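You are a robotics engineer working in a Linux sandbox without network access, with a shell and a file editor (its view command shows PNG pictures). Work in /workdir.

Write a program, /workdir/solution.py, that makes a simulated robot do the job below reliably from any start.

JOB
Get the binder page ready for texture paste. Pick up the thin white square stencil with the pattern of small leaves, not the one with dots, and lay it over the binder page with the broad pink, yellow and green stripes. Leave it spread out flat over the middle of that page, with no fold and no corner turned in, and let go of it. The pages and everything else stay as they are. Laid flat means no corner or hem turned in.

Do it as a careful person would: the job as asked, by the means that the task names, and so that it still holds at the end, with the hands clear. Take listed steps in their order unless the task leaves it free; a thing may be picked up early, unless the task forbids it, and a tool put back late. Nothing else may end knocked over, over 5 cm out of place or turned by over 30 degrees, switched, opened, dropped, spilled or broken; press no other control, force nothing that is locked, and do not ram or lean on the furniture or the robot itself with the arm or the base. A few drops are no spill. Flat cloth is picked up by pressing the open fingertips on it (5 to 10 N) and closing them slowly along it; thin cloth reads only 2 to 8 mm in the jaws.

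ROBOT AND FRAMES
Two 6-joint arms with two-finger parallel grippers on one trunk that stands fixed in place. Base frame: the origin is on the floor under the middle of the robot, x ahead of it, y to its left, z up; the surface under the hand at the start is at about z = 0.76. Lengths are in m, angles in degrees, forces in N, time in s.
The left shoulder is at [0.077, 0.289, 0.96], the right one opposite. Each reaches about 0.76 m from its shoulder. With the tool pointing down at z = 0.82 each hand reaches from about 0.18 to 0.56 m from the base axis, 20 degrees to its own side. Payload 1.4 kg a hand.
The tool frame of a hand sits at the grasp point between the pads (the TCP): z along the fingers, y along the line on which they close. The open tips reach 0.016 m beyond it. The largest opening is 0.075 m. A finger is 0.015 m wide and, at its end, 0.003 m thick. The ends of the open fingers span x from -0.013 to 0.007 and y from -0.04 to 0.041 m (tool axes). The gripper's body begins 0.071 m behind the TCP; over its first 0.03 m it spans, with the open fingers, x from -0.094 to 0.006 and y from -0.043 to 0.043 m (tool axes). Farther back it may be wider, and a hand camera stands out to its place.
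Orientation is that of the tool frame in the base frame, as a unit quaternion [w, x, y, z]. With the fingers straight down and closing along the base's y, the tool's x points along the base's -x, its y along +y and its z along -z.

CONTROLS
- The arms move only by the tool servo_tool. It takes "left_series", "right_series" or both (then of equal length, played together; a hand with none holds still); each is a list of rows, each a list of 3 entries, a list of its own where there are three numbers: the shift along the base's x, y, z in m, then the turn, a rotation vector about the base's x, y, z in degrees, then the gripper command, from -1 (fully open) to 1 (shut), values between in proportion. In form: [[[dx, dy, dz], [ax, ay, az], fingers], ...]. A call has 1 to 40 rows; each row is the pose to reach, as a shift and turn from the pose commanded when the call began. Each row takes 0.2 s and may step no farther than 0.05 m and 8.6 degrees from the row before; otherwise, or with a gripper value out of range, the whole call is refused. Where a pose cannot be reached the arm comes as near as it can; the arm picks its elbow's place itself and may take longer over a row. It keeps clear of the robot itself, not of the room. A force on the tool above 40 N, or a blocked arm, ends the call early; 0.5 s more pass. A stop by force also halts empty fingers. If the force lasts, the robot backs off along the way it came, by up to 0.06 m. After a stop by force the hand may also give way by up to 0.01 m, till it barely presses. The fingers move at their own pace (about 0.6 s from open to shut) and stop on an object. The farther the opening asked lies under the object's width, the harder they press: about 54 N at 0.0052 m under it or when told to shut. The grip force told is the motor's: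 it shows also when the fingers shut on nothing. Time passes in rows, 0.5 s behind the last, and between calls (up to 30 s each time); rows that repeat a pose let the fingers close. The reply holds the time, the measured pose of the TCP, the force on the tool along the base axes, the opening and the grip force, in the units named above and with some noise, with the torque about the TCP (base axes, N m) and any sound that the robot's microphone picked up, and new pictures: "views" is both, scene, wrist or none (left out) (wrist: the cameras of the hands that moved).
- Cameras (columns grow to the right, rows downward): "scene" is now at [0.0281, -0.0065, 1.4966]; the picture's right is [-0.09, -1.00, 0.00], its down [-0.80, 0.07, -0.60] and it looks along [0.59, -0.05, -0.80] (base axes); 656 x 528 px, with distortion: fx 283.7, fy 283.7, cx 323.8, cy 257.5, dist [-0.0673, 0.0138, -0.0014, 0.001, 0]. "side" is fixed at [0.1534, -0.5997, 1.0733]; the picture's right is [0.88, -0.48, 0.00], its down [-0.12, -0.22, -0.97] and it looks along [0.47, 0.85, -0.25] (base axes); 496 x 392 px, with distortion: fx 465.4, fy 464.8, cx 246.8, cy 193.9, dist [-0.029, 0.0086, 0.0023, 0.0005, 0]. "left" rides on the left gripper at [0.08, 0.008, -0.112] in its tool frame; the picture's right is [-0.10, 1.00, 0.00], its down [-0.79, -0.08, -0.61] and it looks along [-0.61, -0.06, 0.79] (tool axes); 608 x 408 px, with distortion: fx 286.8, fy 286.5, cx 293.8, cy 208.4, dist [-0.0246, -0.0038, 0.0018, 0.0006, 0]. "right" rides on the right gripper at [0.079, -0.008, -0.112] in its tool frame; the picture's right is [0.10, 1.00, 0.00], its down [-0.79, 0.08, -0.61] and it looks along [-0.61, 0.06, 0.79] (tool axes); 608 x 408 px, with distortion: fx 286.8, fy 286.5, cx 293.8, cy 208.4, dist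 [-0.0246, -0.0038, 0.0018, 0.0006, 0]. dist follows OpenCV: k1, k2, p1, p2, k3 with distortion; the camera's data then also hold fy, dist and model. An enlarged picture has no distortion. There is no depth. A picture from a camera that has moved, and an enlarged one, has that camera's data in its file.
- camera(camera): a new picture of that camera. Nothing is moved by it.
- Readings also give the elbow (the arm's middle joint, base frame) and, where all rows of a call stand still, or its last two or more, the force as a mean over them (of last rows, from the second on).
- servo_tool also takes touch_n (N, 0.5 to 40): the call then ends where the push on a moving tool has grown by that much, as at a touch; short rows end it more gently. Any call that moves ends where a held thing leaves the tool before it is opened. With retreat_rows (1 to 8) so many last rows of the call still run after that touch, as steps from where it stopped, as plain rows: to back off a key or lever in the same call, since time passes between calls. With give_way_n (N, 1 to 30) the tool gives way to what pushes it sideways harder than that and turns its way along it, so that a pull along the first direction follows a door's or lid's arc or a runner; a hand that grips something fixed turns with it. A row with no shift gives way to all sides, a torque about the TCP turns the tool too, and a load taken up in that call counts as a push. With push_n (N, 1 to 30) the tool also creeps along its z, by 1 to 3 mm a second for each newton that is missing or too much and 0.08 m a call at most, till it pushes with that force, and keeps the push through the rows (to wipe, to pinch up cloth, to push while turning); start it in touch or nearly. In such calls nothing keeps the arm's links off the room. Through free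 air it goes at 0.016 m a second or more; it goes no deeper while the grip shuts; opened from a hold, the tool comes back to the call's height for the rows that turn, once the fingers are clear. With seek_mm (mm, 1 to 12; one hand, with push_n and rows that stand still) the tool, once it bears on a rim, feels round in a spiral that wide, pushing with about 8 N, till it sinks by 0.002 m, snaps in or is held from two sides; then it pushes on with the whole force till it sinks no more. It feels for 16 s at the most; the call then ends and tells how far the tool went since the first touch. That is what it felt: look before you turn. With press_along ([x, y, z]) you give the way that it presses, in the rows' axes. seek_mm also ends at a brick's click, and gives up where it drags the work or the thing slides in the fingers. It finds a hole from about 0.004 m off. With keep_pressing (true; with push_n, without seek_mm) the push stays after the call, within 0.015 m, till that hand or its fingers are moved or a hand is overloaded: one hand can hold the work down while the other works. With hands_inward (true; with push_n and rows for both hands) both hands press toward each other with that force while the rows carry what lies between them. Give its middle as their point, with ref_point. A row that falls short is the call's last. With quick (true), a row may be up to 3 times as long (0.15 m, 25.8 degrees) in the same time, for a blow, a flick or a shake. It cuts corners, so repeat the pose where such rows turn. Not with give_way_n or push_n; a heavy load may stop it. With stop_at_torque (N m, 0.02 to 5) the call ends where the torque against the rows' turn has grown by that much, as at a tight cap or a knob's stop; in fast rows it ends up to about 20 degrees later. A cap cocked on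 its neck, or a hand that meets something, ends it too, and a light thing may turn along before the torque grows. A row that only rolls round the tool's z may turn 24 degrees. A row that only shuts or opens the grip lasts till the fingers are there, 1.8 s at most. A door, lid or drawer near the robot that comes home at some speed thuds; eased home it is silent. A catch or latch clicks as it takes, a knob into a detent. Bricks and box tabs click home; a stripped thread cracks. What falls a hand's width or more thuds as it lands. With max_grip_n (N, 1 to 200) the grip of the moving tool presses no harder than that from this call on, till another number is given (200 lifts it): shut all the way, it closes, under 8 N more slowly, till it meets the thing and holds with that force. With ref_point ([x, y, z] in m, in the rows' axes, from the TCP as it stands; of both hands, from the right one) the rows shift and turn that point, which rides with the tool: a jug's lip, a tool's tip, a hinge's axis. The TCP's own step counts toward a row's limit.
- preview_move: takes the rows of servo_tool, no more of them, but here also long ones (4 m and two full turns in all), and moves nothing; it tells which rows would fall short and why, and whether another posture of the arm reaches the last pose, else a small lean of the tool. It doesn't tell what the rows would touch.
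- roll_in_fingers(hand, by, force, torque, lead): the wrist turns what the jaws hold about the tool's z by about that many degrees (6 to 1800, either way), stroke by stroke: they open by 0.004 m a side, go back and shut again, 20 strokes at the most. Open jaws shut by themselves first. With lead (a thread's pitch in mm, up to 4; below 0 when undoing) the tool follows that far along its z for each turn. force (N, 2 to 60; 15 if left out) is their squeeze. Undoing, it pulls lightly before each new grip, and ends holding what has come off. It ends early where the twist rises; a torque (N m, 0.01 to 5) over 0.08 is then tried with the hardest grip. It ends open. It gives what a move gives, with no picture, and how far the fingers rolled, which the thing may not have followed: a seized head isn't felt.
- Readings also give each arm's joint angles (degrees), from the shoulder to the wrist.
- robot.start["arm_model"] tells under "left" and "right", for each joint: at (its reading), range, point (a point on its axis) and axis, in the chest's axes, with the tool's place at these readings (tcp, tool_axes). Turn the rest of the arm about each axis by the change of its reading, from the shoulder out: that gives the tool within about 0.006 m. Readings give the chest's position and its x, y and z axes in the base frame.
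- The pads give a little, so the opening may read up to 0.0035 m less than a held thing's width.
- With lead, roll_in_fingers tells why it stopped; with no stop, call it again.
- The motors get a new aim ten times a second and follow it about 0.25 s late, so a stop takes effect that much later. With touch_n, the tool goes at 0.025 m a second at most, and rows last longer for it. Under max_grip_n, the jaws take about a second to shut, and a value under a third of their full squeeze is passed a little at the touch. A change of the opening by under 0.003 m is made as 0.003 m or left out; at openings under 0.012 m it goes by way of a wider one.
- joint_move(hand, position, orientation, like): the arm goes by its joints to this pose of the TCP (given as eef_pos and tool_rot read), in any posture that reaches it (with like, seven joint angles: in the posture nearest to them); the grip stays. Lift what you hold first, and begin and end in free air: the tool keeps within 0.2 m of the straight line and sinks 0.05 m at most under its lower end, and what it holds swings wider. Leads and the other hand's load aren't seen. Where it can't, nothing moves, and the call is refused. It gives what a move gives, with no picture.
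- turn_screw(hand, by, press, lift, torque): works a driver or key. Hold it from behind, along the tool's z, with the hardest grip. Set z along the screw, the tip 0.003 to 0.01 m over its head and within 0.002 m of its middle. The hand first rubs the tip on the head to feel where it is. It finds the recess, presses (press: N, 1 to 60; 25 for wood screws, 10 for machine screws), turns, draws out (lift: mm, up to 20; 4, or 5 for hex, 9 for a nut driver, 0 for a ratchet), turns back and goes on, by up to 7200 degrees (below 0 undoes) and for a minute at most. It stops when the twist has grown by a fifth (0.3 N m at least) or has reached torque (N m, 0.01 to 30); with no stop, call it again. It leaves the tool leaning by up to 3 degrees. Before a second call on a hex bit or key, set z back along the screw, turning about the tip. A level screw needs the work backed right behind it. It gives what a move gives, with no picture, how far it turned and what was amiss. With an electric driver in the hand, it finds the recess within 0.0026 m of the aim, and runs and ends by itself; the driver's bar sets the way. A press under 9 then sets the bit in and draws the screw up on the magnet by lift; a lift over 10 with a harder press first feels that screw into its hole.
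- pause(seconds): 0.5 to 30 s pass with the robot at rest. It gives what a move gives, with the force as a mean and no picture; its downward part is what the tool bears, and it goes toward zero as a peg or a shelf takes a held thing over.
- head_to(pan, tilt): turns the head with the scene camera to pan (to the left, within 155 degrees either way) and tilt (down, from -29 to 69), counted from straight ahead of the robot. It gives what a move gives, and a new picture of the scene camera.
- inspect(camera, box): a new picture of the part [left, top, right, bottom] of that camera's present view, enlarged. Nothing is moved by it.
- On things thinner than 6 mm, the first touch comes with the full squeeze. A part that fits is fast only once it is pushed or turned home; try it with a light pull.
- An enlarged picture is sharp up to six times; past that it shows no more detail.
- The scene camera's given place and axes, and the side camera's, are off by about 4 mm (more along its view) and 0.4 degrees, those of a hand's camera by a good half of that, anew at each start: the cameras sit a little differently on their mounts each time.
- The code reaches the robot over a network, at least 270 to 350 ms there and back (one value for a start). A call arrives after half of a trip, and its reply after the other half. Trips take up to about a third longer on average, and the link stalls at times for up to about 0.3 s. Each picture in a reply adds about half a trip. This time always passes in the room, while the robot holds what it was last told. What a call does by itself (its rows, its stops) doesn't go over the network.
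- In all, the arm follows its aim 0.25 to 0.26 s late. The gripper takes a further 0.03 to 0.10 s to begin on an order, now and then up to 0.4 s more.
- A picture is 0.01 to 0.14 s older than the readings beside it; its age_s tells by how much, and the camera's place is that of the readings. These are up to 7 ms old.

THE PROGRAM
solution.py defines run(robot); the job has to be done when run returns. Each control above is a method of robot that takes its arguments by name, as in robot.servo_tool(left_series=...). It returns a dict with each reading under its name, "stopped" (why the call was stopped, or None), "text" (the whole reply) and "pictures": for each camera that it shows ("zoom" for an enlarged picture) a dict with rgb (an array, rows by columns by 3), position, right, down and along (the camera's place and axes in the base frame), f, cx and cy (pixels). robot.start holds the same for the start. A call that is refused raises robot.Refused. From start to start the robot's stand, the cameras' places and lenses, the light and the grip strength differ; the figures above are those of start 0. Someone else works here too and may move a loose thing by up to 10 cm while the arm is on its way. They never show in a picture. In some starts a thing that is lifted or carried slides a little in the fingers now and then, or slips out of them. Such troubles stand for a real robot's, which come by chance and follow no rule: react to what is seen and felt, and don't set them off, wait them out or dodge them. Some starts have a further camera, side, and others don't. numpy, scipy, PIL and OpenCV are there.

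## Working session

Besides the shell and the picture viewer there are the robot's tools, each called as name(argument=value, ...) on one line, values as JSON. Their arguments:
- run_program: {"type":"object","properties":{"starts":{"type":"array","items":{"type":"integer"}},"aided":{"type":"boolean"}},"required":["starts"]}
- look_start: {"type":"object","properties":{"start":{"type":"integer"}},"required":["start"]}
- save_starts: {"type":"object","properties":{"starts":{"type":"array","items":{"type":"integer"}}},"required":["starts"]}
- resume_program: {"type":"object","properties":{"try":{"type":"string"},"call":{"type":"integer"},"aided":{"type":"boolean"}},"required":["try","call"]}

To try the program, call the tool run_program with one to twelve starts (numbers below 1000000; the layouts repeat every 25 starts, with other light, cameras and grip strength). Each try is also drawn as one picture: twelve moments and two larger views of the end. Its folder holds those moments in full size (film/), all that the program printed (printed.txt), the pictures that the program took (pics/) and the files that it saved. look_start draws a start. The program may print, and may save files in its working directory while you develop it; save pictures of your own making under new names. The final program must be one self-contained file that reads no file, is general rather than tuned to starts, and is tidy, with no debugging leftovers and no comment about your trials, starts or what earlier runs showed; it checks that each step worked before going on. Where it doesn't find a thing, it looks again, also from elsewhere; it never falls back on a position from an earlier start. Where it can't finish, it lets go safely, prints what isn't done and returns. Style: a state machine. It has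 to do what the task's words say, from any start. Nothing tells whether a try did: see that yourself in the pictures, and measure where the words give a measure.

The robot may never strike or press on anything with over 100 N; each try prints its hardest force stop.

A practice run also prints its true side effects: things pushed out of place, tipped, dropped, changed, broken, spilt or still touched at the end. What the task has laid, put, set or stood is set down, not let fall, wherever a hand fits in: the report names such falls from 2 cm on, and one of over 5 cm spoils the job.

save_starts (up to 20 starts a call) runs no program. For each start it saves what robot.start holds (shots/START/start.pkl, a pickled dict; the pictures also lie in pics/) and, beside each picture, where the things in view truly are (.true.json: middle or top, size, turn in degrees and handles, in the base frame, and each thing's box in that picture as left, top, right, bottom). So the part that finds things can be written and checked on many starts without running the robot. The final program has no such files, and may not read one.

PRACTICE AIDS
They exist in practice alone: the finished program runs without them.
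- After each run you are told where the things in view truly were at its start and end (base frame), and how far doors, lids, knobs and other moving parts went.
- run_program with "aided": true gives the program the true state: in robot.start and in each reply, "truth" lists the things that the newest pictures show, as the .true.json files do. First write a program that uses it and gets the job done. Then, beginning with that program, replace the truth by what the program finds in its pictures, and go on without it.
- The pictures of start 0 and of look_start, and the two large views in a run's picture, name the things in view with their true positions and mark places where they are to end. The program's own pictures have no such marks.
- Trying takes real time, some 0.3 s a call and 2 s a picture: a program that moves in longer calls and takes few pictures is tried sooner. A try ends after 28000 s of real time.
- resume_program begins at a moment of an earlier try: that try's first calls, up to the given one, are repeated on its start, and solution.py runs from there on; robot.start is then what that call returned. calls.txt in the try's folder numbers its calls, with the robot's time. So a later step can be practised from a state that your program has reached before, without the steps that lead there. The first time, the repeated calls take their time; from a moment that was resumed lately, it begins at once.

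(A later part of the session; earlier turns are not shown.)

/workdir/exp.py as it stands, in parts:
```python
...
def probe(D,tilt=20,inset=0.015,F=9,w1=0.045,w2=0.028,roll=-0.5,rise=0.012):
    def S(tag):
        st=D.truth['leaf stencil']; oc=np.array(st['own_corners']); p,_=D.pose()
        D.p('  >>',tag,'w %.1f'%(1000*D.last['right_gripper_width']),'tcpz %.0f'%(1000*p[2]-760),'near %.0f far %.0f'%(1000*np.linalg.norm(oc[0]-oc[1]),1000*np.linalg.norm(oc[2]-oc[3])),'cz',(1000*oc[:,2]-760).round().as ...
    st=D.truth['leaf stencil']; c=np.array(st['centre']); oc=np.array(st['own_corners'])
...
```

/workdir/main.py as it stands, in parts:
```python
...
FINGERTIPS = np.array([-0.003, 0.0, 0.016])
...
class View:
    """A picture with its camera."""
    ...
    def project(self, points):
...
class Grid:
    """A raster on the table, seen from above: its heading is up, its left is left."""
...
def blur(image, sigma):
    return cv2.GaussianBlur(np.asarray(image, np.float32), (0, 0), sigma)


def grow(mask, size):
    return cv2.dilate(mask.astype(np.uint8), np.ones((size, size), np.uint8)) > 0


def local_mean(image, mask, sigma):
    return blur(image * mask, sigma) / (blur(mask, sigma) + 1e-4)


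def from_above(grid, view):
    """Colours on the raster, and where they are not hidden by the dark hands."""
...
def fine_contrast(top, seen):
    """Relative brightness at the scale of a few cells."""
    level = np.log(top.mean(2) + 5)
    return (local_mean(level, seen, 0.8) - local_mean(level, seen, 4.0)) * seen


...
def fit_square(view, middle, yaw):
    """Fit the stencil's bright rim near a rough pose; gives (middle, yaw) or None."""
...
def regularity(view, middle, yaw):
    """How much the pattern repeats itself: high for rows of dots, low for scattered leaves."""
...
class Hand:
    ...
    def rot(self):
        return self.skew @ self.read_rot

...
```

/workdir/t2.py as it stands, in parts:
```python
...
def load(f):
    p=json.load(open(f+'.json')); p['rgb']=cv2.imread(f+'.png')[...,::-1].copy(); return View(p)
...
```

```bash
cd /workdir && cat dbg.py tune.py mk.sh sm.sh cl.py
```

```text
# ======== debug wrapper
import pickle, traceback
np.set_printoptions(precision=1,suppress=True,linewidth=200)
def _ypr(R):
    a=Rotation.from_matrix(R@np.diag([-1.,1,-1])).as_euler('ZYX',degrees=True); return np.array([a[0],-a[1],a[2]])
class Spy:
    def __init__(s,r):
        s.r=r; s.start=r.start; s.Refused=r.Refused; s.f=open('log.txt','w'); s.n=0; s.log=[]; s.job=None; s.prev=None; s.pages={}
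    def p(s,*a): print(*a,file=s.f); s.f.flush()
    def __getattr__(s,name):
        def call(**k):
            r=getattr(s.r,name)(**k); s.n+=1
            s.log.append((name,k,r)); J=s.job
            if 'right_series' in k:
                J.hand.take(r); row=k['right_series'][-1]
                s.p(s.n,'mv',1000*np.array(row[0]),'-> tips',1000*(J.hand.tips-[0,0,.76]),_ypr(J.hand.rot),'F',r['right_ft_force'],'w %.1f'%(1000*r['right_gripper_width']),r['right_grip_force'],(r['stopped'] or '')[:110])
            for t in r.get('truth') or []:
                if t['name'].endswith('binder page') and 'centre' in t: s.pages[t['name'][:3]]=(np.round(1000*np.array(t['centre'][:2])).astype(int).tolist(),t.get('yaw'))
            for t in r.get('truth') or []:
                if t['name']=='leaf stencil':
                    oc=np.array(t['own_corners']); e=(oc[2]+oc[3]-oc[0]-oc[1])/2
                    l='      ST %s yaw %.0f pitch %.0f near %.0f far %.0f cz %s top %.0f open %.2f %s'%(np.round(1000*(np.array(t['centre'])-[0,0,.76])).astype(int).tolist(),np.degrees(np.arctan2(e[1],e[0])),np.degrees(np.arctan2(e[2],np.hypot(e[0],e[1]))),1000*np.linalg.norm(oc[0]-oc[1]),1000*np.linalg.norm(oc[2]-oc[3]),np.round(1000*oc[:,2]-760).astype(int).tolist(),1000*t['top_z']-760,t['lies_open'],s.pages.get('str'))
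                    if l!=s.prev: s.p(l)
                    s.prev=l
            return r
        return call
def run(robot):
    S=Spy(robot); globals()['print']=lambda *a,**k: (__import__('builtins').print(*a,**k) if k else S.p('##',*a))
    tune(robot)
    J=Job(S); S.job=J
    old=Hand.sight
    def sight(self,thing,least):
        thing.last=0; ok=old(self,thing,least)
        S.p(S.n,'   sight',ok,thing.last,1000*(self.tips-[0,0,.76]),_ypr(self.rot),'off',1000*self.offset); return ok
    Hand.sight=sight
    def wrapstate(name):
        f=getattr(Job,name)
        def g(self):
            r=f(self)
            if name=='survey' and self.page and self.stencil: S.p('   >> page',1000*self.page.middle,'%.1f'%self.page.yaw,getattr(self.page,'last',0),'stencil',1000*self.stencil.middle,'%.1f'%self.stencil.yaw,getattr(self.stencil,'last',0))
            if name=='pinch' and self.grip: S.p('   >> grip',1000*self.grip[0],'%.1f'%self.grip[1])
            if name in('lift','lay'): S.p('   >> after',name,S.prev)
            if name=='carry': S.p('   >> held','%.2f'%getattr(self,'held',-1),S.prev)
            return r
        g.__name__=name; setattr(Job,name,g)
    for n in ('survey','pinch','carry','lift','lay'): wrapstate(n)
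    try: J.run()
    except Exception: S.p(traceback.format_exc())
    robot.head_to(pan=150,tilt=0)
    S.p('END',S.prev,S.pages)
    pickle.dump(S.log,open('log.pkl','wb'))
PANS={0: [-5.0, 53.5], 1: [-25.3, 62.0], 2: [-23.9, 60.9], 3: [-13.6, 61.8], 4: [-26.6, 58.7], 5: [6.7, 63.6], 6: [-21.2, 49.6], 7: [-18.0, 56.3], 8: [-18.8, 47.1], 9: [-5.6, 61.3], 10: [-18.3, 51.9], 11: [-7.5, 52.9], 12: [6.1, 54.7], 13: [0.5, 62.4], 14: [-9.5, 52.4], 15: [-14.6, 55.4], 16: [2.3, 64.7], 17: [7.8, 58.5], 18: [-15.1, 64.7], 19: [4.9, 62.7], 20: [-18.0, 55.6], 21: [-6.4, 57.3], 22: [-21.1, 65.1], 23: [9.9, 62.7], 24: [-19.5, 57.0], 25: [14.0, 55.9], 26: [-10.2, 51.5], 27: [-19.7, 63.6]}
def start_of(robot): return min(PANS,key=lambda s:np.abs(np.array(PANS[s])-robot.start['head pan, tilt']).sum())
def tune(robot):
    G=globals(); G['INSET'],G['LEAN']={4:(0.03,0),5:(0.03,15),6:(0.038,0),7:(0.038,15),8:(0.022,0),9:(0.022,15)}[start_of(robot)]
    print('inset',INSET,'lean',LEAN)
#!/bin/bash
cat main.py dbg.py tune.py > solution.py
#!/bin/bash
# summary of runs: sm.sh 012
for d in runs/$1_*; do echo "== $d"; grep '##\|>> [gah]\|Trace\|Error\|^END' $d/log.txt | grep -v '## \(judge\|approach\|pinch\|lift\|carry\|lay\|survey\)$' | sed 's/  */ /g; s/, None)//g; s/, /,/g; s/ open [0-9.]*//; s/^END.*{/END {/; s/yaw /y/; s/pitch /p/; s/near /n/; s/far /f/; s/top /t/; s/[(]//g; s/>> //' | cut -c1-140 | head -${2:-16}; done
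import sys,re
# compact log: merge each move with the stencil truth that follows
a,b=sys.argv[2],sys.argv[3]; on=False; out=[]
for l in open(sys.argv[1]+'/log.txt'):
    l=re.sub(r' +',' ',l.strip()).replace('[ ','[').replace(' ]',']').replace(', ',',')
    if re.search(a,l): on=True
    if on:
        l=re.sub(r'mv \[[^\]]*\] -> tips ','',l); l=re.sub(r'F \[[^,]*,[^,]*,([^\]]*)\]',r'F\1',l); l=re.sub(r'stopped in.*','STOP',l)
        l=re.sub(r' open [\d.]+','',l).replace(',None)','').replace('(','').replace('None','')
        if len(sys.argv)<5: l=re.sub(r' \[\d+,-?\d+\]$','',l)
        l=l.replace('yaw ','y').replace('pitch ','p').replace('near ','n').replace('far ','f').replace('top ','t')
        if l.startswith('ST') and out and ' | ' not in out[-1]: out[-1]+=' | '+l[3:]
        elif not l.startswith('ST'): out.append(l)
        if re.search(b,l): on=False
print('\n'.join(out))
```

```bash
cd /workdir && sed -n 325,425p main.py; ls runs; ls runs/012_*|head -60; cat mont.py
```

```text
        other = copy.copy(self)
        other.grid = Grid(middle, self.grid.h // 2 * self.grid.cell, self.grid.w // 2 * self.grid.cell, yaw)
        return other

    def mirrored(self):
        other = copy.copy(self)
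        other.pattern, other.mask = self.pattern[:, ::-1].copy(), self.mask[:, ::-1].copy()
        return other

    def match(self, view, half, reach, step):
        """Points of the thing, and the points of the table at which the view shows them."""
        known, shown = match_patches(self.pattern, self.mask, *texture(self.grid, view), half, reach, step)
        return self.grid.world(*known.T), self.grid.world(*shown.T)

    def sight(self, view, least):
        """The view with the camera pose that makes it agree with the thing, or None."""
        def posed(x):
            return view.moved(view.pos + x[:3], Rotation.from_rotvec(x[3:]).as_matrix() @ view.rot)

        def misfit(x):
            return np.r_[(posed(x).project(known[fits]) - pixels).ravel(), x[:3] / 0.03, x[3:] / 0.15]

        x = np.zeros(6)
        for half, reach, step, slack in ((12, 36, 7, 3.0), (12, 10, 7, 1.5), (10, 5, 6, 1.0)):
            known, shown = self.match(posed(x), half, reach, step)
            if len(known) < 12:
                return None
            fits = cv2.findHomography(1000 * known[:, :2], 1000 * shown[:, :2], cv2.RANSAC, slack)[1].ravel() > 0
            if fits.sum() < 10:
                return None
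            pixels = posed(x).project(shown[fits])
            x = least_squares(misfit, x, loss="soft_l1", f_scale=0.7, x_scale=[0.01] * 3 + [0.03] * 3).x
        self.last = fits.sum()
        return posed(x) if fits.sum() >= least and np.linalg.norm(x[3:]) < np.radians(10) else None

    def search(self, view, middle):
        """The thing at the place and turn near a point where the view is most like it."""
        grid = Grid(middle, 0.32, 0.36)
        area = cv2.pyrDown(texture(grid, view)[0])
        pattern = cv2.pyrDown(self.pattern * self.mask)
        centre = (self.grid.w // 2 / 2, self.grid.h // 2 / 2)
        size = int(np.hypot(*np.ptp(np.argwhere(self.mask), axis=0)) / 4)
        best = (-np.inf,)
        for yaw in np.arange(-180, 180, 2.5):
            spin = cv2.getRotationMatrix2D(centre, yaw, 1.0)
            spin[:, 2] += size - np.array(centre)
            turned = cv2.warpAffine(pattern, spin, (2 * size + 1, 2 * size + 1))
            likeness = cv2.filter2D(area, -1, turned, borderType=cv2.BORDER_CONSTANT)
            _, score, _, (u, v) = cv2.minMaxLoc(likeness)
            best = max(best, (score, u, v, yaw))
        return self.placed(grid.world(2 * best[1], 2 * best[2])[:2], best[3])

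    def settle(self, view, least):
        """The thing with its pose refined in a close view, or None if it isn't there."""
        thing = self
        for reach in (14, 6):
            known, shown = thing.match(view, 12, reach, 6)
            if len(known) < least:
                return None
            motion, fits = cv2.estimateAffinePartial2D(1000 * known[:, :2], 1000 * shown[:, :2],
                                                       ransacReprojThreshold=2.5)
            if motion is None or fits.sum() < least or abs(np.hypot(*motion[:, 0]) - 1) > 0.06:
                return None
            thing = thing.placed(motion @ [*1000 * thing.middle, 1] / 1000,
                                 thing.yaw + np.degrees(np.arctan2(motion[1, 0], motion[0, 0])))
        thing.last = fits.sum()
        return thing

    def bulge(self, view):
        """How far the thing stands up from the table, judged by parallax; inf if a corner is missing."""
        known, shown = self.match(view, 12, 14, 6)
        near = np.linalg.norm(known[:, None] - known, axis=2) < 0.0135
        agree = np.linalg.norm((shown - known)[:, None] - (shown - known), axis=2) < 0.0025
        good = (near & agree).sum(1) >= 5
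        known, shown = known[good], shown[good]
        for signs in ((1, 1), (1, -1), (-1, 1), (-1, -1)):
            if not np.any(self.local(known) @ signs > 0.085):
                return np.inf
        away = known[:, :2] - view.pos[:2]
        height = np.sum((shown - known)[:, :2] * away, 1) / np.sum(away * away, 1) * (view.pos[2] - TABLE_Z)
        return np.ptp(np.percentile(height, [5, 98]))


def rides_along(before, after, tips):
    """Whether a pattern between the fingers keeps its place in two pictures from different hand poses."""
    u, v = np.round(after.project(tips)).astype(int)
    strips = []
    for view in (before, after):
        rgb = view.rgb.astype(np.float32)
        grey = blur(rgb.mean(2), 1.0)
        clear = ~grow(grey < 0.42 * np.percentile(grey, 80), 11)
        fine = fine_contrast(rgb, clear)
        strips.append((fine / np.sqrt(local_mean(fine * fine, clear, 8.0) + 0.004 ** 2)).astype(np.float32))
    likeness = cv2.matchTemplate(strips[0][v - 40:v + 110, u - 36:u + 36], strips[1][v - 25:v + 95, u - 30:u + 30],
                                 cv2.TM_CCOEFF_NORMED)
    return likeness.max()


# ---------------------------------------------------------------- the robot

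class Blocked(Exception):
003_start0
004_start0
005_start0
006_start0
007_start0
008_start0
008_start1
008_start2
009_start18
009_start20
009_start24
010_start0
011_start3
011_start4
011_start5
012_start4
012_start5
012_start6
012_start7
012_start8
012_start9
runs/012_start4:
calls.txt
film
film.png
log.pkl
log.txt
pics
printed.txt
solution.py

runs/012_start5:
calls.txt
film
film.png
log.pkl
log.txt
pics
printed.txt
solution.py

runs/012_start6:
calls.txt
film
film.png
log.pkl
log.txt
pics
printed.txt
solution.py

runs/012_start7:
calls.txt
film
film.png
log.pkl
log.txt
pics
printed.txt
solution.py

runs/012_start8:
calls.txt
film
film.png
log.pkl
log.txt
pics
printed.txt
solution.py

runs/012_start9:
calls.txt
film
film.png
log.pkl
log.txt
pics
printed.txt
solution.py
import sys,cv2,glob,numpy as np
# usage: mont.py out cols width files...
out,cols,w=sys.argv[1],int(sys.argv[2]),int(sys.argv[3]); fs=sys.argv[4:]
ims=[]
for f in fs:
    im=cv2.imread(f); im=cv2.resize(im,(w,int(im.shape[0]*w/im.shape[1])),interpolation=cv2.INTER_AREA)
    cv2.putText(im,'/'.join(f.split('/')[-3:]).replace('/pics',''),(4,14),0,0.45,(0,0,255),1); ims.append(im)
rows=[]
for i in range(0,len(ims),cols):
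    r=ims[i:i+cols]; h=max(x.shape[0] for x in r)
    r=[np.pad(x,((0,h-x.shape[0]),(0,0),(0,0))) for x in r]+[np.zeros((h,w,3),np.uint8)]*(cols-len(r))
    rows.append(np.hstack(r))
cv2.imwrite(out,np.vstack(rows))
```

```bash
cd /workdir && for d in runs/012_*; do echo $d; ls $d/pics | wc -l; done; python3 cl.py $(ls -d runs/012_*7 | head -1) '## pinch' 'END' p | head -90
```

```text
runs/012_start4
240
runs/012_start5
48
runs/012_start6
472
runs/012_start7
52
runs/012_start8
188
runs/012_start9
48
## pinch
16 [341.6 -260. 3.4] [2.6 -0.7 0.2] F-0.3 w 75.1 0.0 STOP
17 [344.3 -259.4 0.8] [2.6 -0.1 0.3] F11.2 w 74.7 0.1
18 sight True 263 [344.1 -259.2 2.1] [2.5 -0.1 0.2] off [-1.7 -16.3 2.7]
19 [344.7 -260.4 1.9] [2.5 -0.1 -0.3] F11.9 w 52.5 2.2 | [380,-247,4] y3 p1 n136 f152 cz [0,0,2,1] t19 [602,-84]
## drawn 5.9 3.6
21 [344.6 -259.6 2.] [2.5 -0.1 -0.2] F10.0 w 74.7 0.1 | [381,-251,0] y1 p0 n152 f152 cz [0,0,0,0] t0 [602,-84]
22 [344.6 -259.7 1.6] [2.5 -0.1 -0.2] F12.4 w 74.7 0.1
23 sight True 257 [343.1 -259.3 1.9] [4.1 -0. -0.2] off [-3.2 -15.9 2.9]
24 [343.3 -259.3 1.9] [4.2 0.1 -0.2] F12.9 w 51.8 2.7 | [381,-251,6] y1 p-0 n127 f150 cz [0,4,1,1] t23 [602,-84]
## drawn 8.7 11.5
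>> grip [40.6 -1.9] -1.8
## lift
26 [342.2 -259.1 3.6] [4.1 -0.1 -0.2] F1.3 w 52.5 1.5 | [380,-252,5] y1 p1 n129 f151 cz [0,0,1,2] t23 [602,-84]
27 [340.8 -259.1 4.1] [4.2 -0.4 -0.1] F0.7 w 49.6 1.3 | [379,-253,5] y2 p0 n129 f152 cz [0,0,1,1] t23 [602,-84]
28 [340.5 -259.1 6.6] [4.1 -0.5 -0.1] F-0.6 w 49.6 1.0 | [379,-253,6] y2 p0 n129 f151 cz [0,0,1,1] t26 [602,-84]
29 [339.5 -259.7 8.3] [4.1 -0.5 -0.1] F-0.7 w 47.0 0.7 | [378,-253,8] y2 p0 n124 f150 cz [0,0,1,1] t29 [602,-84]
30 [338. -260. 11.2] [4.1 -0.9 -0.1] F-2.3 w 47.0 0.3 | [376,-253,9] y2 p0 n123 f148 cz [0,0,1,0] t31 [602,-84]
31 [337.4 -259.8 14.3] [4.1 -0.8 -0.2] F-2.5 w 44.0 0.4 | [375,-252,11] y3 p0 n116 f147 cz [0,0,1,0] t35 [602,-84]
32 [336.8 -259.7 17.7] [4. -1.2 -0.1] F-1.5 w 40.3 1.1 | [375,-252,14] y2 p0 n108 f144 cz [0,0,1,0] t40 [602,-84]
33 [335.5 -259.8 21.3] [4. -1.2 -0.2] F-3.1 w 40.3 0.9 | [374,-252,17] y2 p0 n106 f141 cz [0,0,1,0] t43 [602,-84]
34 [336.5 -259.7 27.2] [4.1 -1.3 -0.2] F0.7 w 39.6 0.5 | [374,-252,21] y2 p0 n97 f138 cz [0,0,0,0] t50 [602,-84]
35 [335.7 -259.4 30.8] [4.1 -1.5 -0.2] F-2.3 w 39.6 0.7 | [374,-253,22] y2 p0 n93 f137 cz [0,0,0,0] t54 [602,-84]
36 [339.7 -258.3 34.5] [4.6 13.9 0.1] F-0.8 w 39.2 0.5 | [376,-251,21] y2 p0 n96 f139 cz [0,0,0,0] t51 [602,-84]
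37 [339.5 -258.7 39.4] [4.6 14.2 0.2] F-0.6 w 36.6 1.4 | [376,-251,25] y2 p0 n84 f134 cz [0,0,0,1] t57 [602,-84]
38 [336.2 -258.8 42.8] [4.6 13.9 0.1] F-0.4 w 34.0 1.1 | [373,-251,27] y3 p0 n73 f131 cz [0,0,0,1] t61 [602,-84]
39 [337.2 -258.6 48.7] [4.6 14. -0.] F-0.6 w 31.1 0.9 | [374,-250,31] y3 p0 n57 f124 cz [3,0,0,5] t67 [602,-84]
40 [334.9 -259. 51.5] [4.8 13.7 -0.1] F-2.2 w 25.5 0.9 | [371,-251,34] y3 p0 n42 f119 cz [5,0,0,6] t71 [602,-84]
41 [337.4 -258.1 138.9] [4.9 13.7 -0.] F-2.4 w 25.5 0.9 | [374,-248,119] y3 p-1 n39 f112 cz [92,86,79,94] t158 [602,-84]
42 sight False 0 [337.4 -258.1 138.9] [4.9 13.7 -0.] off [-3.2 -15.9 2.9]
>> after lift ST [374,-248,119] y3 p-1 n39 f112 cz [92,86,79,94] t158 [602,-84]
## carry
43 [427.5 -93.4 146.7] [3.5 22.5 0.3] F-1.3 w 25.5 0.6 | [469,-91,131] y2 p9 n40 f112 cz [91,85,103,117] t161 [602,-84]
45 [565.9 -91.4 143.1] [3. 22.3 -0.4] F-3.3 w 25.5 0.5 | [599,-84,124] y1 p7 n39 f112 cz [86,79,95,108] t154 [602,-84]
46 sight True 99 [563.7 -92.9 128.6] [1.9 22.4 -1.2] off [-5.4 -17.4 -11.5]
>> held 0.30 ST [599,-84,124] y1 p7 n39 f112 cz [86,79,95,108] t154 [602,-84]
## lay
47 [567.6 -92.8 101.4] [3.1 21.6 0.3] F1.8 w 25.5 0.3 | [604,-83,96] y3 p7 n39 f112 cz [60,52,66,81] t128 [602,-84]
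48 sight True 102 [569.5 -93.4 102.3] [3. 21.5 0.3] off [-3.5 -18. -10.7]
49 [563.3 -94.6 60.4] [3.1 20.4 -0.2] F0.2 w 25.5 0.2 | [601,-85,55] y3 p6 n40 f111 cz [20,13,24,39] t87 [602,-84]
50 sight True 107 [566.2 -96. 61.2] [3.1 20.6 -0.1] off [-0.7 -19.4 -9.9]
51 [567.4 -93.8 51.7] [3.4 21.5 -0.1] F0.0 w 25.5 0.4 | [603,-85,46] y3 p7 n40 f112 cz [9,2,16,31] t77 [602,-84]
52 [565.6 -94.9 47.9] [3.4 21.5 -0.1] F-0.5 w 37.7 0.4 | [600,-88,34] y1 p-3 n68 f131 cz [14,8,1,3] t74 [602,-84]
53 [567.9 -93.9 39.7] [3.3 22.2 0.3] F0.3 w 37.7 0.6 | [603,-88,28] y2 p-1 n71 f135 cz [5,1,1,1] t65 [602,-84]
54 [569. -93.3 35.6] [3.3 22.7 0.4] F-0.5 w 37.7 0.9 | [605,-87,26] y2 p0 n77 f136 cz [1,1,1,1] t61 [602,-84]
55 [570.8 -92.1 26.2] [3.3 23.2 0.5] F1.9 w 74.7 0.1 | [606,-86,2] y5 p-2 n152 f152 cz [8,6,2,1] t10 [602,-84]
56 [570.7 -92.2 26.2] [3.3 23.2 0.5] F1.8 w 74.7 0.1
57 [546.6 -95.7 96.1] [3.4 21.3 -0.] F-1.4 w 74.7 0.1
>> after lay ST [606,-86,2] y5 p-2 n152 f152 cz [8,6,2,1] t10 [602,-84]
## survey
58 [548.2 -95.6 149.1] [3.4 22.2 0.4] F-2.7 w 74.7 0.1
59 [300.2 -437.6 219.4] [0.1 -0.3 0.1] F0.0 w 74.7 0.1
>> page [606.4 -93.2] 1.6 142 stencil [612.5 -94.9] 4.6 461
## judge
## done: the stencil lies 6 mm from the page's middle,flat within 4 mm
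END ST [606,-86,2] y5 p-2 n152 f152 cz [8,6,2,1] t10 [602,-84] {'bla': [540,505],'rai': [605,-230],'str': [602,-84]}
```

```bash
cd /workdir && grep -h -o 'stopped in.*' runs/*/log.txt | cut -c1-110 | sed 's/[0-9.]\+/N/g' | sort | uniq -c; ls runs/012_start7/pics | grep png | tr '\n' ' '; python3 mont.py v/a.png 3 500 runs/012_start7/pics/{042,044,046,048,050}_right.png runs/012_start5/pics/0*_right.png 2>&1 | tail -1; ls runs/012_start5/pics | grep png | tr '\n' ' '
```

```text
     79 stopped in row N (right hand): the force on the tool changed by as much as was asked; the commanded pose now l
000_left.png 000_right.png 000_scene.png 000_side.png 004_scene.png 005_zoom.png 006_zoom.png 007_zoom.png 011_right.png 013_right.png 015_right.png 018_right.png 022_right.png 024_right.png 028_right.png 030_right.png 051_right.png 054_right.png 056_right.png 059_right.png 061_right.png 074_scene.png 075_zoom.png 076_zoom.png 077_zoom.png 078_scene.png AttributeError: 'NoneType' object has no attribute 'shape'
000_left.png 000_right.png 000_scene.png 000_side.png 004_scene.png 005_zoom.png 006_zoom.png 007_zoom.png 011_right.png 013_right.png 015_right.png 018_right.png 022_right.png 024_right.png 046_right.png 048_right.png 051_right.png 053_right.png 056_right.png 069_scene.png 070_zoom.png 071_zoom.png 072_zoom.png 073_scene.png 
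```

```bash
cd /workdir && python3 mont.py v/a.png 2 608 runs/012_start7/pics/{051,054,056,061}_right.png
```

```text
(no output)
```

View /workdir/v/a.png

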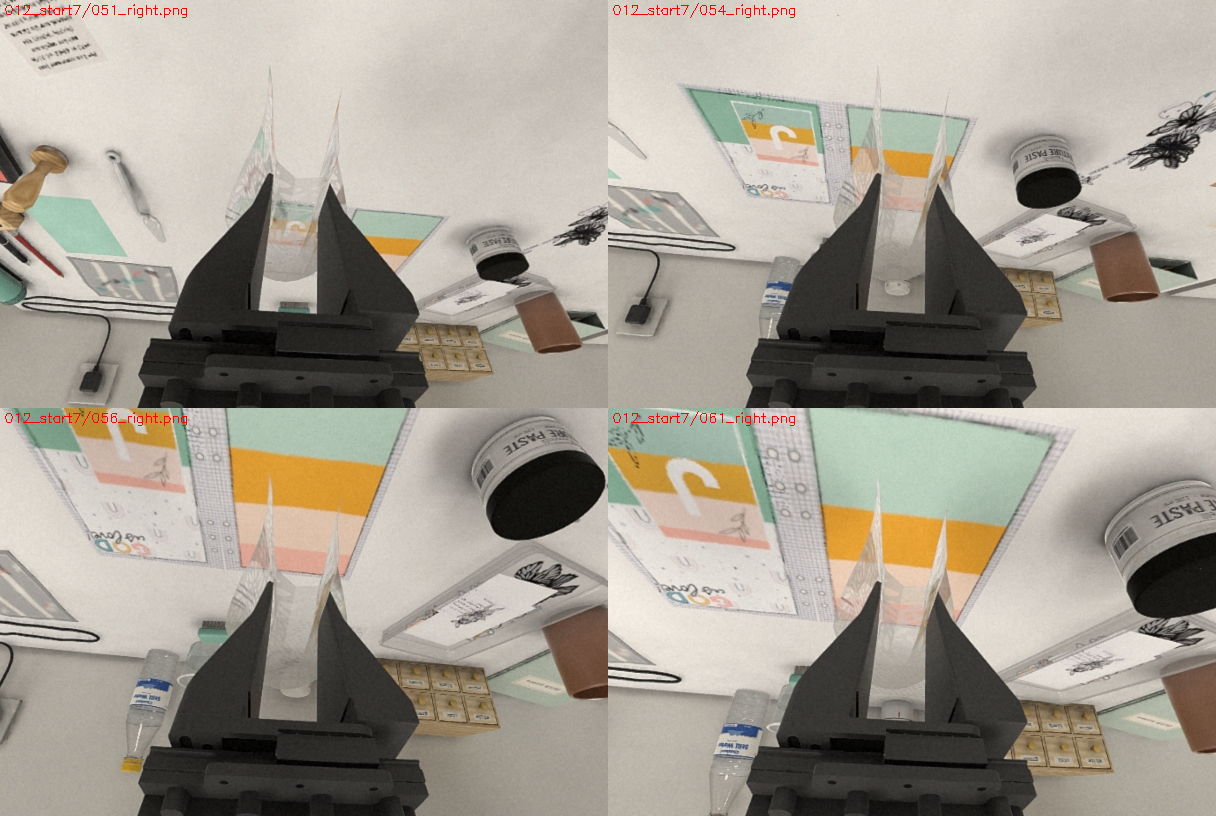

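```bash
cd /workdir && python3 cl.py runs/012_start6 '## lay' 'END' p | cut -c1-150 | head -64
```

```text
## lay
43 [572.4 20.6 85.1] [2.4 35. -1.6] F0.5 w 26.6 0.3 | [602,16,93] y4 p34 n42 f109 cz [27,21,104,108] t150 [602,16]
44 sight True 84 [572.8 20.5 83.9] [2.5 35. -1.5] off [-0.7 2. -3.6]
45 [573.3 21.3 69.2] [1.6 36.1 0.3] F-0.6 w 26.6 0.5 | [602,17,78] y3 p35 n43 f109 cz [12,5,89,96] t136 [602,16]
46 sight True 90 [573.5 21. 68.9] [1.6 36.1 0.2] off [-0.5 1.8 -3.9]
47 [574.5 22.8 58.3] [1.3 36.8 0.8] F0.2 w 26.6 0.6 | [604,17,69] y6 p34 n54 f109 cz [2,1,80,86] t126 [601,9]
48 [575. 22.6 56.6] [1.1 37. 0.8] F-0.2 w 37.7 0.3 | [605,16,66] y4 p32 n78 f125 cz [3,1,77,85] t117 [598,6]
49 [577.4 24.3 46.6] [0.8 37.8 1.6] F1.5 w 37.7 0.7 | [610,17,30] y1 p-2 n72 f132 cz [10,1,1,1] t69 [598,6]
50 [577.9 25.3 33.3] [0.7 38. 1.8] F2.8 w 37.7 0.8 | [611,18,23] y2 p0 n90 f140 cz [1,1,1,1] t54 [598,4]
51 [577.2 25.7 15.7] [0.7 37.9 1.7] F0.7 w 74.7 0.2 | [615,23,2] y1 p-2 n152 f153 cz [8,4,2,1] t9 [598,4]
52 [577.1 24.7 14.5] [0.9 37.7 1.6] F1.0 w 74.7 0.0
53 [554.1 19.9 82.4] [2.1 36. 0.1] F-3.0 w 74.7 0.1
>> after lay ST [615,23,2] y1 p-2 n152 f153 cz [8,4,2,1] t9 [598,4]
## survey
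54 [556.4 22.3 150.2] [1.4 36.8 1.1] F-2.5 w 74.7 0.0
55 [299.4 -437.4 223.4] [-0.7 0.6 -0.3] F-2.4 w 74.7 0.0
>> page [608.5 9.9] 10.8 118 stencil [627.4 28.8] 1.3 496
## judge
## approach
61 [299.6 -437.6 223.5] [-0.7 0.7 -0.3] F-2.0 w 74.7 0.0
62 [590.4 25.9 89.1] [1.8 38. 0.3] F-0.6 w 74.7 0.1
63 sight True 428 [593. 25.5 84.8] [5.8 37.5 -2.] off [2.6 -0.4 -4.4]
64 [587.9 26.6 44.8] [1.8 37.5 -0.7] F0.3 w 74.7 0.0
65 sight True 347 [588.4 27. 43.8] [2. 37.5 -1.] off [3.1 0. -5.3]
66 [586.5 27.3 28.2] [1.5 37.6 -0.6] F1.2 w 74.7 0.1
67 sight True 317 [586.2 27. 28.] [1.5 37.8 -0.5] off [2.9 -0.3 -5.5]
68 [592.3 29.9 29.5] [0.5 39. 0.9] F1.2 w 74.7 0.1
69 sight True 338 [592.2 30.8 30.1] [0.6 38.9 0.9] off [2.7 0.6 -4.9]
## pinch
70 [590.7 29.7 13.5] [0.9 38.6 0.4] F0.3 w 74.7 0.0 STOP
71 [598.4 35. 7.9] [-0.3 40.5 2.2] F4.3 w 74.7 0.1 | [620,26,2] y1 p-2 n152 f153 cz [9,2,2,1] t9 [603,7]
72 sight True 236 [593.9 32. 8.3] [-0.1 40.2 2.3] off [-1.7 -2.5 -4.5]
73 [597.6 33.2 8.5] [-0.2 41.2 2.5] F3.1 w 52.9 0.0 | [624,37,2] y0 p-1 n152 f152 cz [8,1,2,1] t8 [607,19]
## drawn 12.4 -12.1
75 [597.5 34.1 8.7] [0.3 41. 2.2] F2.7 w 74.7 0.1 | [623,28,2] y2 p-1 n152 f152 cz [8,2,2,1] t8 [607,9]
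76 [609.6 37.2 7.9] [-1.3 44.3 3.3] F8.2 w 74.7 0.2 | [637,30,2] y1 p-1 n152 f152 cz [8,2,2,1] t8 [620,12]
77 sight True 227 [593. 32.5 8.2] [-0.8 44.6 2.7] off [-18.3 -7.2 -4.2]
78 [594.6 30.8 7.6] [-0.5 44.7 2.2] F7.3 w 52.9 0.8 | [639,39,2] y0 p-1 n152 f152 cz [7,1,2,1] t7 [621,21]
## drawn 10.0 -8.7
80 [595.7 34.5 8.2] [-0.4 45.1 2.3] F6.4 w 75.1 0.0 | [640,32,2] y2 p-1 n152 f153 cz [8,2,2,1] t8 [623,14]
81 [605.8 37.5 7.7] [-1.4 47.5 3.1] F10.2 w 75.1 0.1 | [651,35,2] y1 p-1 n152 f153 cz [8,1,2,1] t8 [633,16]
82 sight True 119 [592.9 31.9 8.5] [-1.1 47.5 3.] off [-31.2 -12.8 -3.3]
83 [596.6 32.3 8.5] [-1.3 48.5 3.1] F9.8 w 52.2 0.5 | [656,46,2] y-1 p-1 n153 f152 cz [8,1,2,1] t8 [638,28]
## drawn 11.3 -0.8
85 [597.5 36.2 8.5] [-1.1 48.6 3.5] F10.0 w 74.7 0.0 | [656,39,2] y1 p-1 n152 f152 cz [8,1,2,1] t8 [639,21]
86 [571.5 22.6 9.5] [1.7 42.4 -0.9] F0.6 w 75.1 0.1 | [630,26,2] y3 p-1 n152 f152 cz [5,3,2,1] t7 [613,7]
>> grip [34.5 -3.8] 0.2
## survey
87 [557.9 13.9 130.2] [3.1 39.8 -2.5] F1.8 w 75.1 0.1 | [620,22,2] y11 p-2 n153 f152 cz [8,4,2,1] t9 [606,1]
88 [297.1 -435.5 211.6] [0.3 -0.8 -0.1] F1.2 w 75.1 0.1
>> page [617.2 5.9] 20.3 113 stencil [632.4 27.7] 11.1 510
## judge
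## approach
94 [296.9 -435.9 211.6] [0.3 -0.9 -0.1] F-1.1 w 75.1 0.3
95 [594.2 17.4 91.] [11.2 38.2 0.4] F0.1 w 75.1 0.0
96 sight True 433 [597.5 15.7 86.5] [15. 37.7 -1.8] off [3.3 -1.7 -4.5]
97 [596.3 21.2 51.7] [11.3 38. -0.] F0.8 w 75.1 0.1
98 sight True 381 [596.5 21.3 51.6] [11.4 38. -0.2] off [3.5 -1.6 -4.6]
99 [595.9 21.4 30.2] [11.1 38.1 -0.] F1.3 w 75.1 0.0
100 sight True 331 [596.4 21.5 29.7] [11.1 38. 0.] off [4. -1.5 -5.]
101 [595.1 20.9 17.5] [11.1 38.1 0.] F1.5 w 75.1 0.0
102 sight True 274 [595.3 21.1 17.7] [11.1 37.9 -0.] off [4.2 -1.3 -4.8]
## pinch
103 [592.6 18.6 9.1] [11.2 37.1 -0.5] F0.5 w 75.1 0.1 STOP | [618,21,2] y12 p-1 n152 f152 cz [7,4,2,1] t9 [606,1]
```

```bash
cd /workdir && cat > t6.py <<'E'
import pickle,glob,sys,numpy as np,cv2
from main import *
def flaps(view,tips):
    u,v=np.round(view.project(tips)).astype(int)
    grey=view.rgb.astype(np.float32).mean(2)
    clear=~grow(blur(grey,1.0)<0.42*np.percentile(grey,80),13)
    level=cv2.GaussianBlur(np.log(view.rgb.astype(np.float32).min(2)+20),(0,0),1.0,sigmaY=2.5)
    dv,du=np.gradient(level)
    zone=np.s_[max(v-80,0):v-10,u-55:u+55]
    noise=np.median(abs(du[zone]))
    edge=(abs(du)>np.maximum(1.5*abs(dv),max(6*noise,0.008)))&clear
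    return edge[zone].any(1).mean(), edge[zone].sum(), noise,(u,v)
for d in sorted(glob.glob('runs/01[012]_*')):
    try: L=pickle.load(open(d+'/log.pkl','rb'))
    except Exception as e: print(d,e); continue
    out=[]
    st=None
    for n,(name,k,r) in enumerate(L,1):
        for t in r.get('truth') or []:
            if t['name']=='leaf stencil': st=t
        if name=='camera' and 'right' in r['pictures']:
            w,x,y,z=r['right_tool_rot']; R=Rotation.from_quat([x,y,z,w]).as_matrix()
            tips=np.array(r['right_eef_pos'])+R@FINGERTIPS
            if tips[2]<0.81: continue
            f=flaps(View(r['pictures']['right']),tips)
            held=st['top_z']>0.80
            if held or r['right_gripper_width']<0.05 or len(out)<1: out.append('%d:%s z%.0f %.2f/%d'%(n,'H' if held else 'e',1000*tips[2]-760,f[0],f[1]))
    print(d[5:],f[3],' | '.join(out[:9]))
E
python3 t6.py
```

```text
Traceback (most recent call last):
  File "/workdir/t6.py", line 22, in <module>
    w,x,y,z=r['right_tool_rot']; R=Rotation.from_quat([x,y,z,w]).as_matrix()
            ~^^^^^^^^^^^^^^^^^^
KeyError: 'right_tool_rot'
```

```bash
cd /workdir && python3 - <<'E'
import re
s=open('t6.py').read()
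s=s.replace("""        if name=='camera' and""","""        if 'right_tool_rot' in r: last=r
        if name=='camera' and""").replace("r['right_tool_rot'];","last['right_tool_rot'];").replace("r['right_eef_pos']","last['right_eef_pos']").replace("r['right_gripper_width']","last['right_gripper_width']")
open('t6.py','w').write(s)
E
python3 t6.py; cat t5.py | head -40
```

```text
010_start0 (np.int64(293), np.int64(183)) 9:e z87 0.00/0 | 33:e z135 0.00/0 | 64:e z135 0.00/0 | 96:e z135 0.00/0 | 127:e z134 0.00/0 | 159:e z134 0.00/0 | 191:e z135 0.00/0 | 265:e z134 0.00/0 | 297:e z134 0.00/0
011_start3 (np.int64(292), np.int64(184)) 9:e z86 0.00/0 | 33:H z136 0.34/215 | 71:H z138 1.00/966 | 109:H z136 0.41/232 | 147:H z138 0.49/189
011_start4 (np.int64(293), np.int64(184)) 9:e z90 0.00/0
011_start5 (np.int64(294), np.int64(184)) 9:e z88 0.00/0 | 34:e z135 0.60/829 | 72:e z140 0.66/767 | 111:H z140 0.76/600 | 149:H z141 0.71/645
012_start4 (np.int64(292), np.int64(184)) 9:e z90 0.00/0 | 41:H z135 1.00/951 | 43:H z143 1.00/1313 | 45:H z140 0.87/1178
012_start5 (np.int64(293), np.int64(184)) 9:e z88 0.00/0 | 37:H z140 1.00/891 | 39:H z147 0.86/993 | 41:H z138 1.00/904 | 43:H z109 1.00/679 | 45:H z67 0.93/1146
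012_start6 (np.int64(294), np.int64(183)) 9:e z86 0.00/0 | 38:H z133 1.00/1395 | 40:H z139 0.96/733 | 42:H z140 1.00/969 | 44:H z87 1.00/582 | 46:H z73 1.00/646 | 252:e z154 0.54/266 | 254:e z140 0.76/379 | 256:e z154 0.23/76
012_start7 (np.int64(294), np.int64(183)) 9:e z90 0.00/0 | 42:H z136 1.00/1132 | 44:H z144 0.94/1016 | 46:H z140 1.00/863 | 48:H z113 1.00/771 | 50:H z71 1.00/1267
012_start8 (np.int64(293), np.int64(183)) 9:e z87 0.00/0 | 36:H z138 1.00/1602 | 38:H z146 1.00/532 | 40:H z144 1.00/932
012_start9 (np.int64(295), np.int64(183)) 9:e z87 0.00/0 | 36:H z142 1.00/827 | 38:H z147 0.93/1021 | 40:H z144 1.00/734 | 42:H z96 0.99/942 | 44:H z73 0.84/1186
import pickle,numpy as np,cv2
ims=[]
for s in (4,5,7,8):
    log=pickle.load(open(f'runs/012_start{s}/log.pkl','rb'))
    cams=[i for i,(n,k,r) in enumerate(log) if n=='camera']
    txt=open(f'runs/012_start{s}/log.txt').read().split('\n')
    j=[i for i,l in enumerate(txt) if '>> held' in l][0]
    n=int([l for l in txt[:j] if 'sight' in l][-1].split()[0])-1
    k=cams.index(n)
    ims.append(np.hstack([log[cams[q]][2]['pictures']['right']['rgb'] for q in (k-2,k-1,k)]))
cv2.imwrite('v/a.png',cv2.resize(np.vstack(ims)[...,::-1],None,fx=0.8,fy=0.8,interpolation=cv2.INTER_AREA))
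```

```bash
cd /workdir && cat > t7.py <<'E'
import pickle,glob,sys,numpy as np,cv2
from main import *
def stats(view,middle,yaw):
    g=Grid(middle,0.068,0.068,yaw); top,seen=from_above(g,view)
    fine=fine_contrast(top,seen); st=np.sqrt(local_mean(blur(fine,0.7)**2,seen,5.0))
    col=blur(top,1.0); col=col/np.median(col,axis=(0,1)); tint=(col.max(2)-col.min(2))/col.max(2)
    lo,md,hi=np.percentile(st,[5,50,99])
    return 'seen %.2f lo %.4f md %.4f hi %.4f ratio %.1f tint99 %.3f dark1 %.2f'%(seen.mean(),lo,md,hi,hi/lo,np.percentile(tint,99),np.percentile(col.mean(2),1))
ims=[]
for d in sorted(glob.glob('runs/012_*')):
    L=pickle.load(open(d+'/log.pkl','rb')); k=0
    for n,(name,kw,r) in enumerate(L,1):
        if name!='inspect': continue
        v=View(r['pictures']['zoom']); 
        h,w=v.rgb.shape[:2]; ray=v.rot@np.linalg.inv(v.lens)@[w/2,h/2,1]; c=v.pos+ray*(0.76-v.pos[2])/ray[2]
        half=h/2/v.lens[0,0]*((c-v.pos)@v.rot[:,2])
        if abs(half-0.11)>0.012: continue
        best=None
        for yaw in (0,-15,15,30,-30,45):
            p=fit_square(v,c[:2],yaw)
            if p: best=p; break
        if best and k<5:
            k+=1; print(d[5:],n,np.round(best[0],3),round(best[1]),'reg %.2f'%regularity(v,*best),stats(v,*best))
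            if best[0][1]>0.1 and len(ims)<3: ims.append(cv2.resize(v.rgb,(500,400)))
cv2.imwrite('v/a.png',np.hstack(ims)[...,::-1])
E
python3 t7.py
```

```text
012_start4 6 [ 0.382 -0.253] 3 reg 0.12 seen 1.00 lo 0.0044 md 0.0077 hi 0.0272 ratio 6.1 tint99 0.026 dark1 0.93
012_start4 55 [ 0.644 -0.219] 1 reg 0.34 seen 1.00 lo 0.0058 md 0.0263 hi 0.1149 ratio 19.8 tint99 0.258 dark1 0.74
012_start4 57 [ 0.771 -0.488] 0 reg 0.73 seen 0.99 lo 0.0103 md 0.0390 hi 0.0893 ratio 8.7 tint99 0.257 dark1 0.67
012_start4 61 [0.775 0.165] -15 reg 0.23 seen 0.94 lo 0.0017 md 0.0374 hi 0.1193 ratio 72.3 tint99 0.371 dark1 0.49
012_start5 6 [ 0.382 -0.193] 3 reg 0.11 seen 1.00 lo 0.0055 md 0.0080 hi 0.0208 ratio 3.8 tint99 0.024 dark1 0.95
012_start6 6 [ 0.388 -0.146] 3 reg 0.12 seen 1.00 lo 0.0065 md 0.0087 hi 0.0128 ratio 2.0 tint99 0.007 dark1 0.95
012_start6 669 [ 0.782 -0.382] 0 reg 0.73 seen 1.00 lo 0.0102 md 0.0385 hi 0.0900 ratio 8.9 tint99 0.255 dark1 0.67
012_start6 686 [ 0.86  -0.431] -3 reg 0.59 seen 1.00 lo 0.0095 md 0.0375 hi 0.0938 ratio 9.8 tint99 0.262 dark1 0.72
012_start6 692 [0.902 0.087] -3 reg 0.94 seen 1.00 lo 0.0078 md 0.0095 hi 0.0125 ratio 1.6 tint99 0.015 dark1 0.89
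012_start6 694 [0.707 0.28 ] -16 reg 0.25 seen 0.84 lo 0.0015 md 0.0306 hi 0.0956 ratio 63.0 tint99 0.080 dark1 0.21
012_start7 6 [ 0.384 -0.258] 2 reg 0.11 seen 1.00 lo 0.0039 md 0.0068 hi 0.0303 ratio 7.7 tint99 0.012 dark1 0.91
012_start8 6 [ 0.383 -0.201] 2 reg 0.13 seen 1.00 lo 0.0064 md 0.0089 hi 0.0214 ratio 3.3 tint99 0.010 dark1 0.95
012_start8 50 [ 0.648 -0.168] 1 reg 0.34 seen 1.00 lo 0.0063 md 0.0269 hi 0.1147 ratio 18.3 tint99 0.257 dark1 0.74
012_start8 56 [0.781 0.219] -16 reg 0.22 seen 0.94 lo 0.0020 md 0.0375 hi 0.1208 ratio 59.2 tint99 0.360 dark1 0.47
012_start8 68 [ 0.891 -0.012] -3 reg 0.94 seen 1.00 lo 0.0032 md 0.0096 hi 0.0146 ratio 4.6 tint99 0.012 dark1 0.90
012_start8 69 [ 0.803 -0.486] -5 reg 0.65 seen 1.00 lo 0.0076 md 0.0334 hi 0.0983 ratio 13.0 tint99 0.272 dark1 0.69
012_start9 6 [ 0.38  -0.243] 3 reg 0.11 seen 1.00 lo 0.0036 md 0.0062 hi 0.0267 ratio 7.4 tint99 0.040 dark1 0.92
012_start9 58 [ 0.613 -0.089] 0 reg 0.15 seen 1.00 lo 0.0129 md 0.0280 hi 0.0645 ratio 5.0 tint99 0.492 dark1 0.76
```

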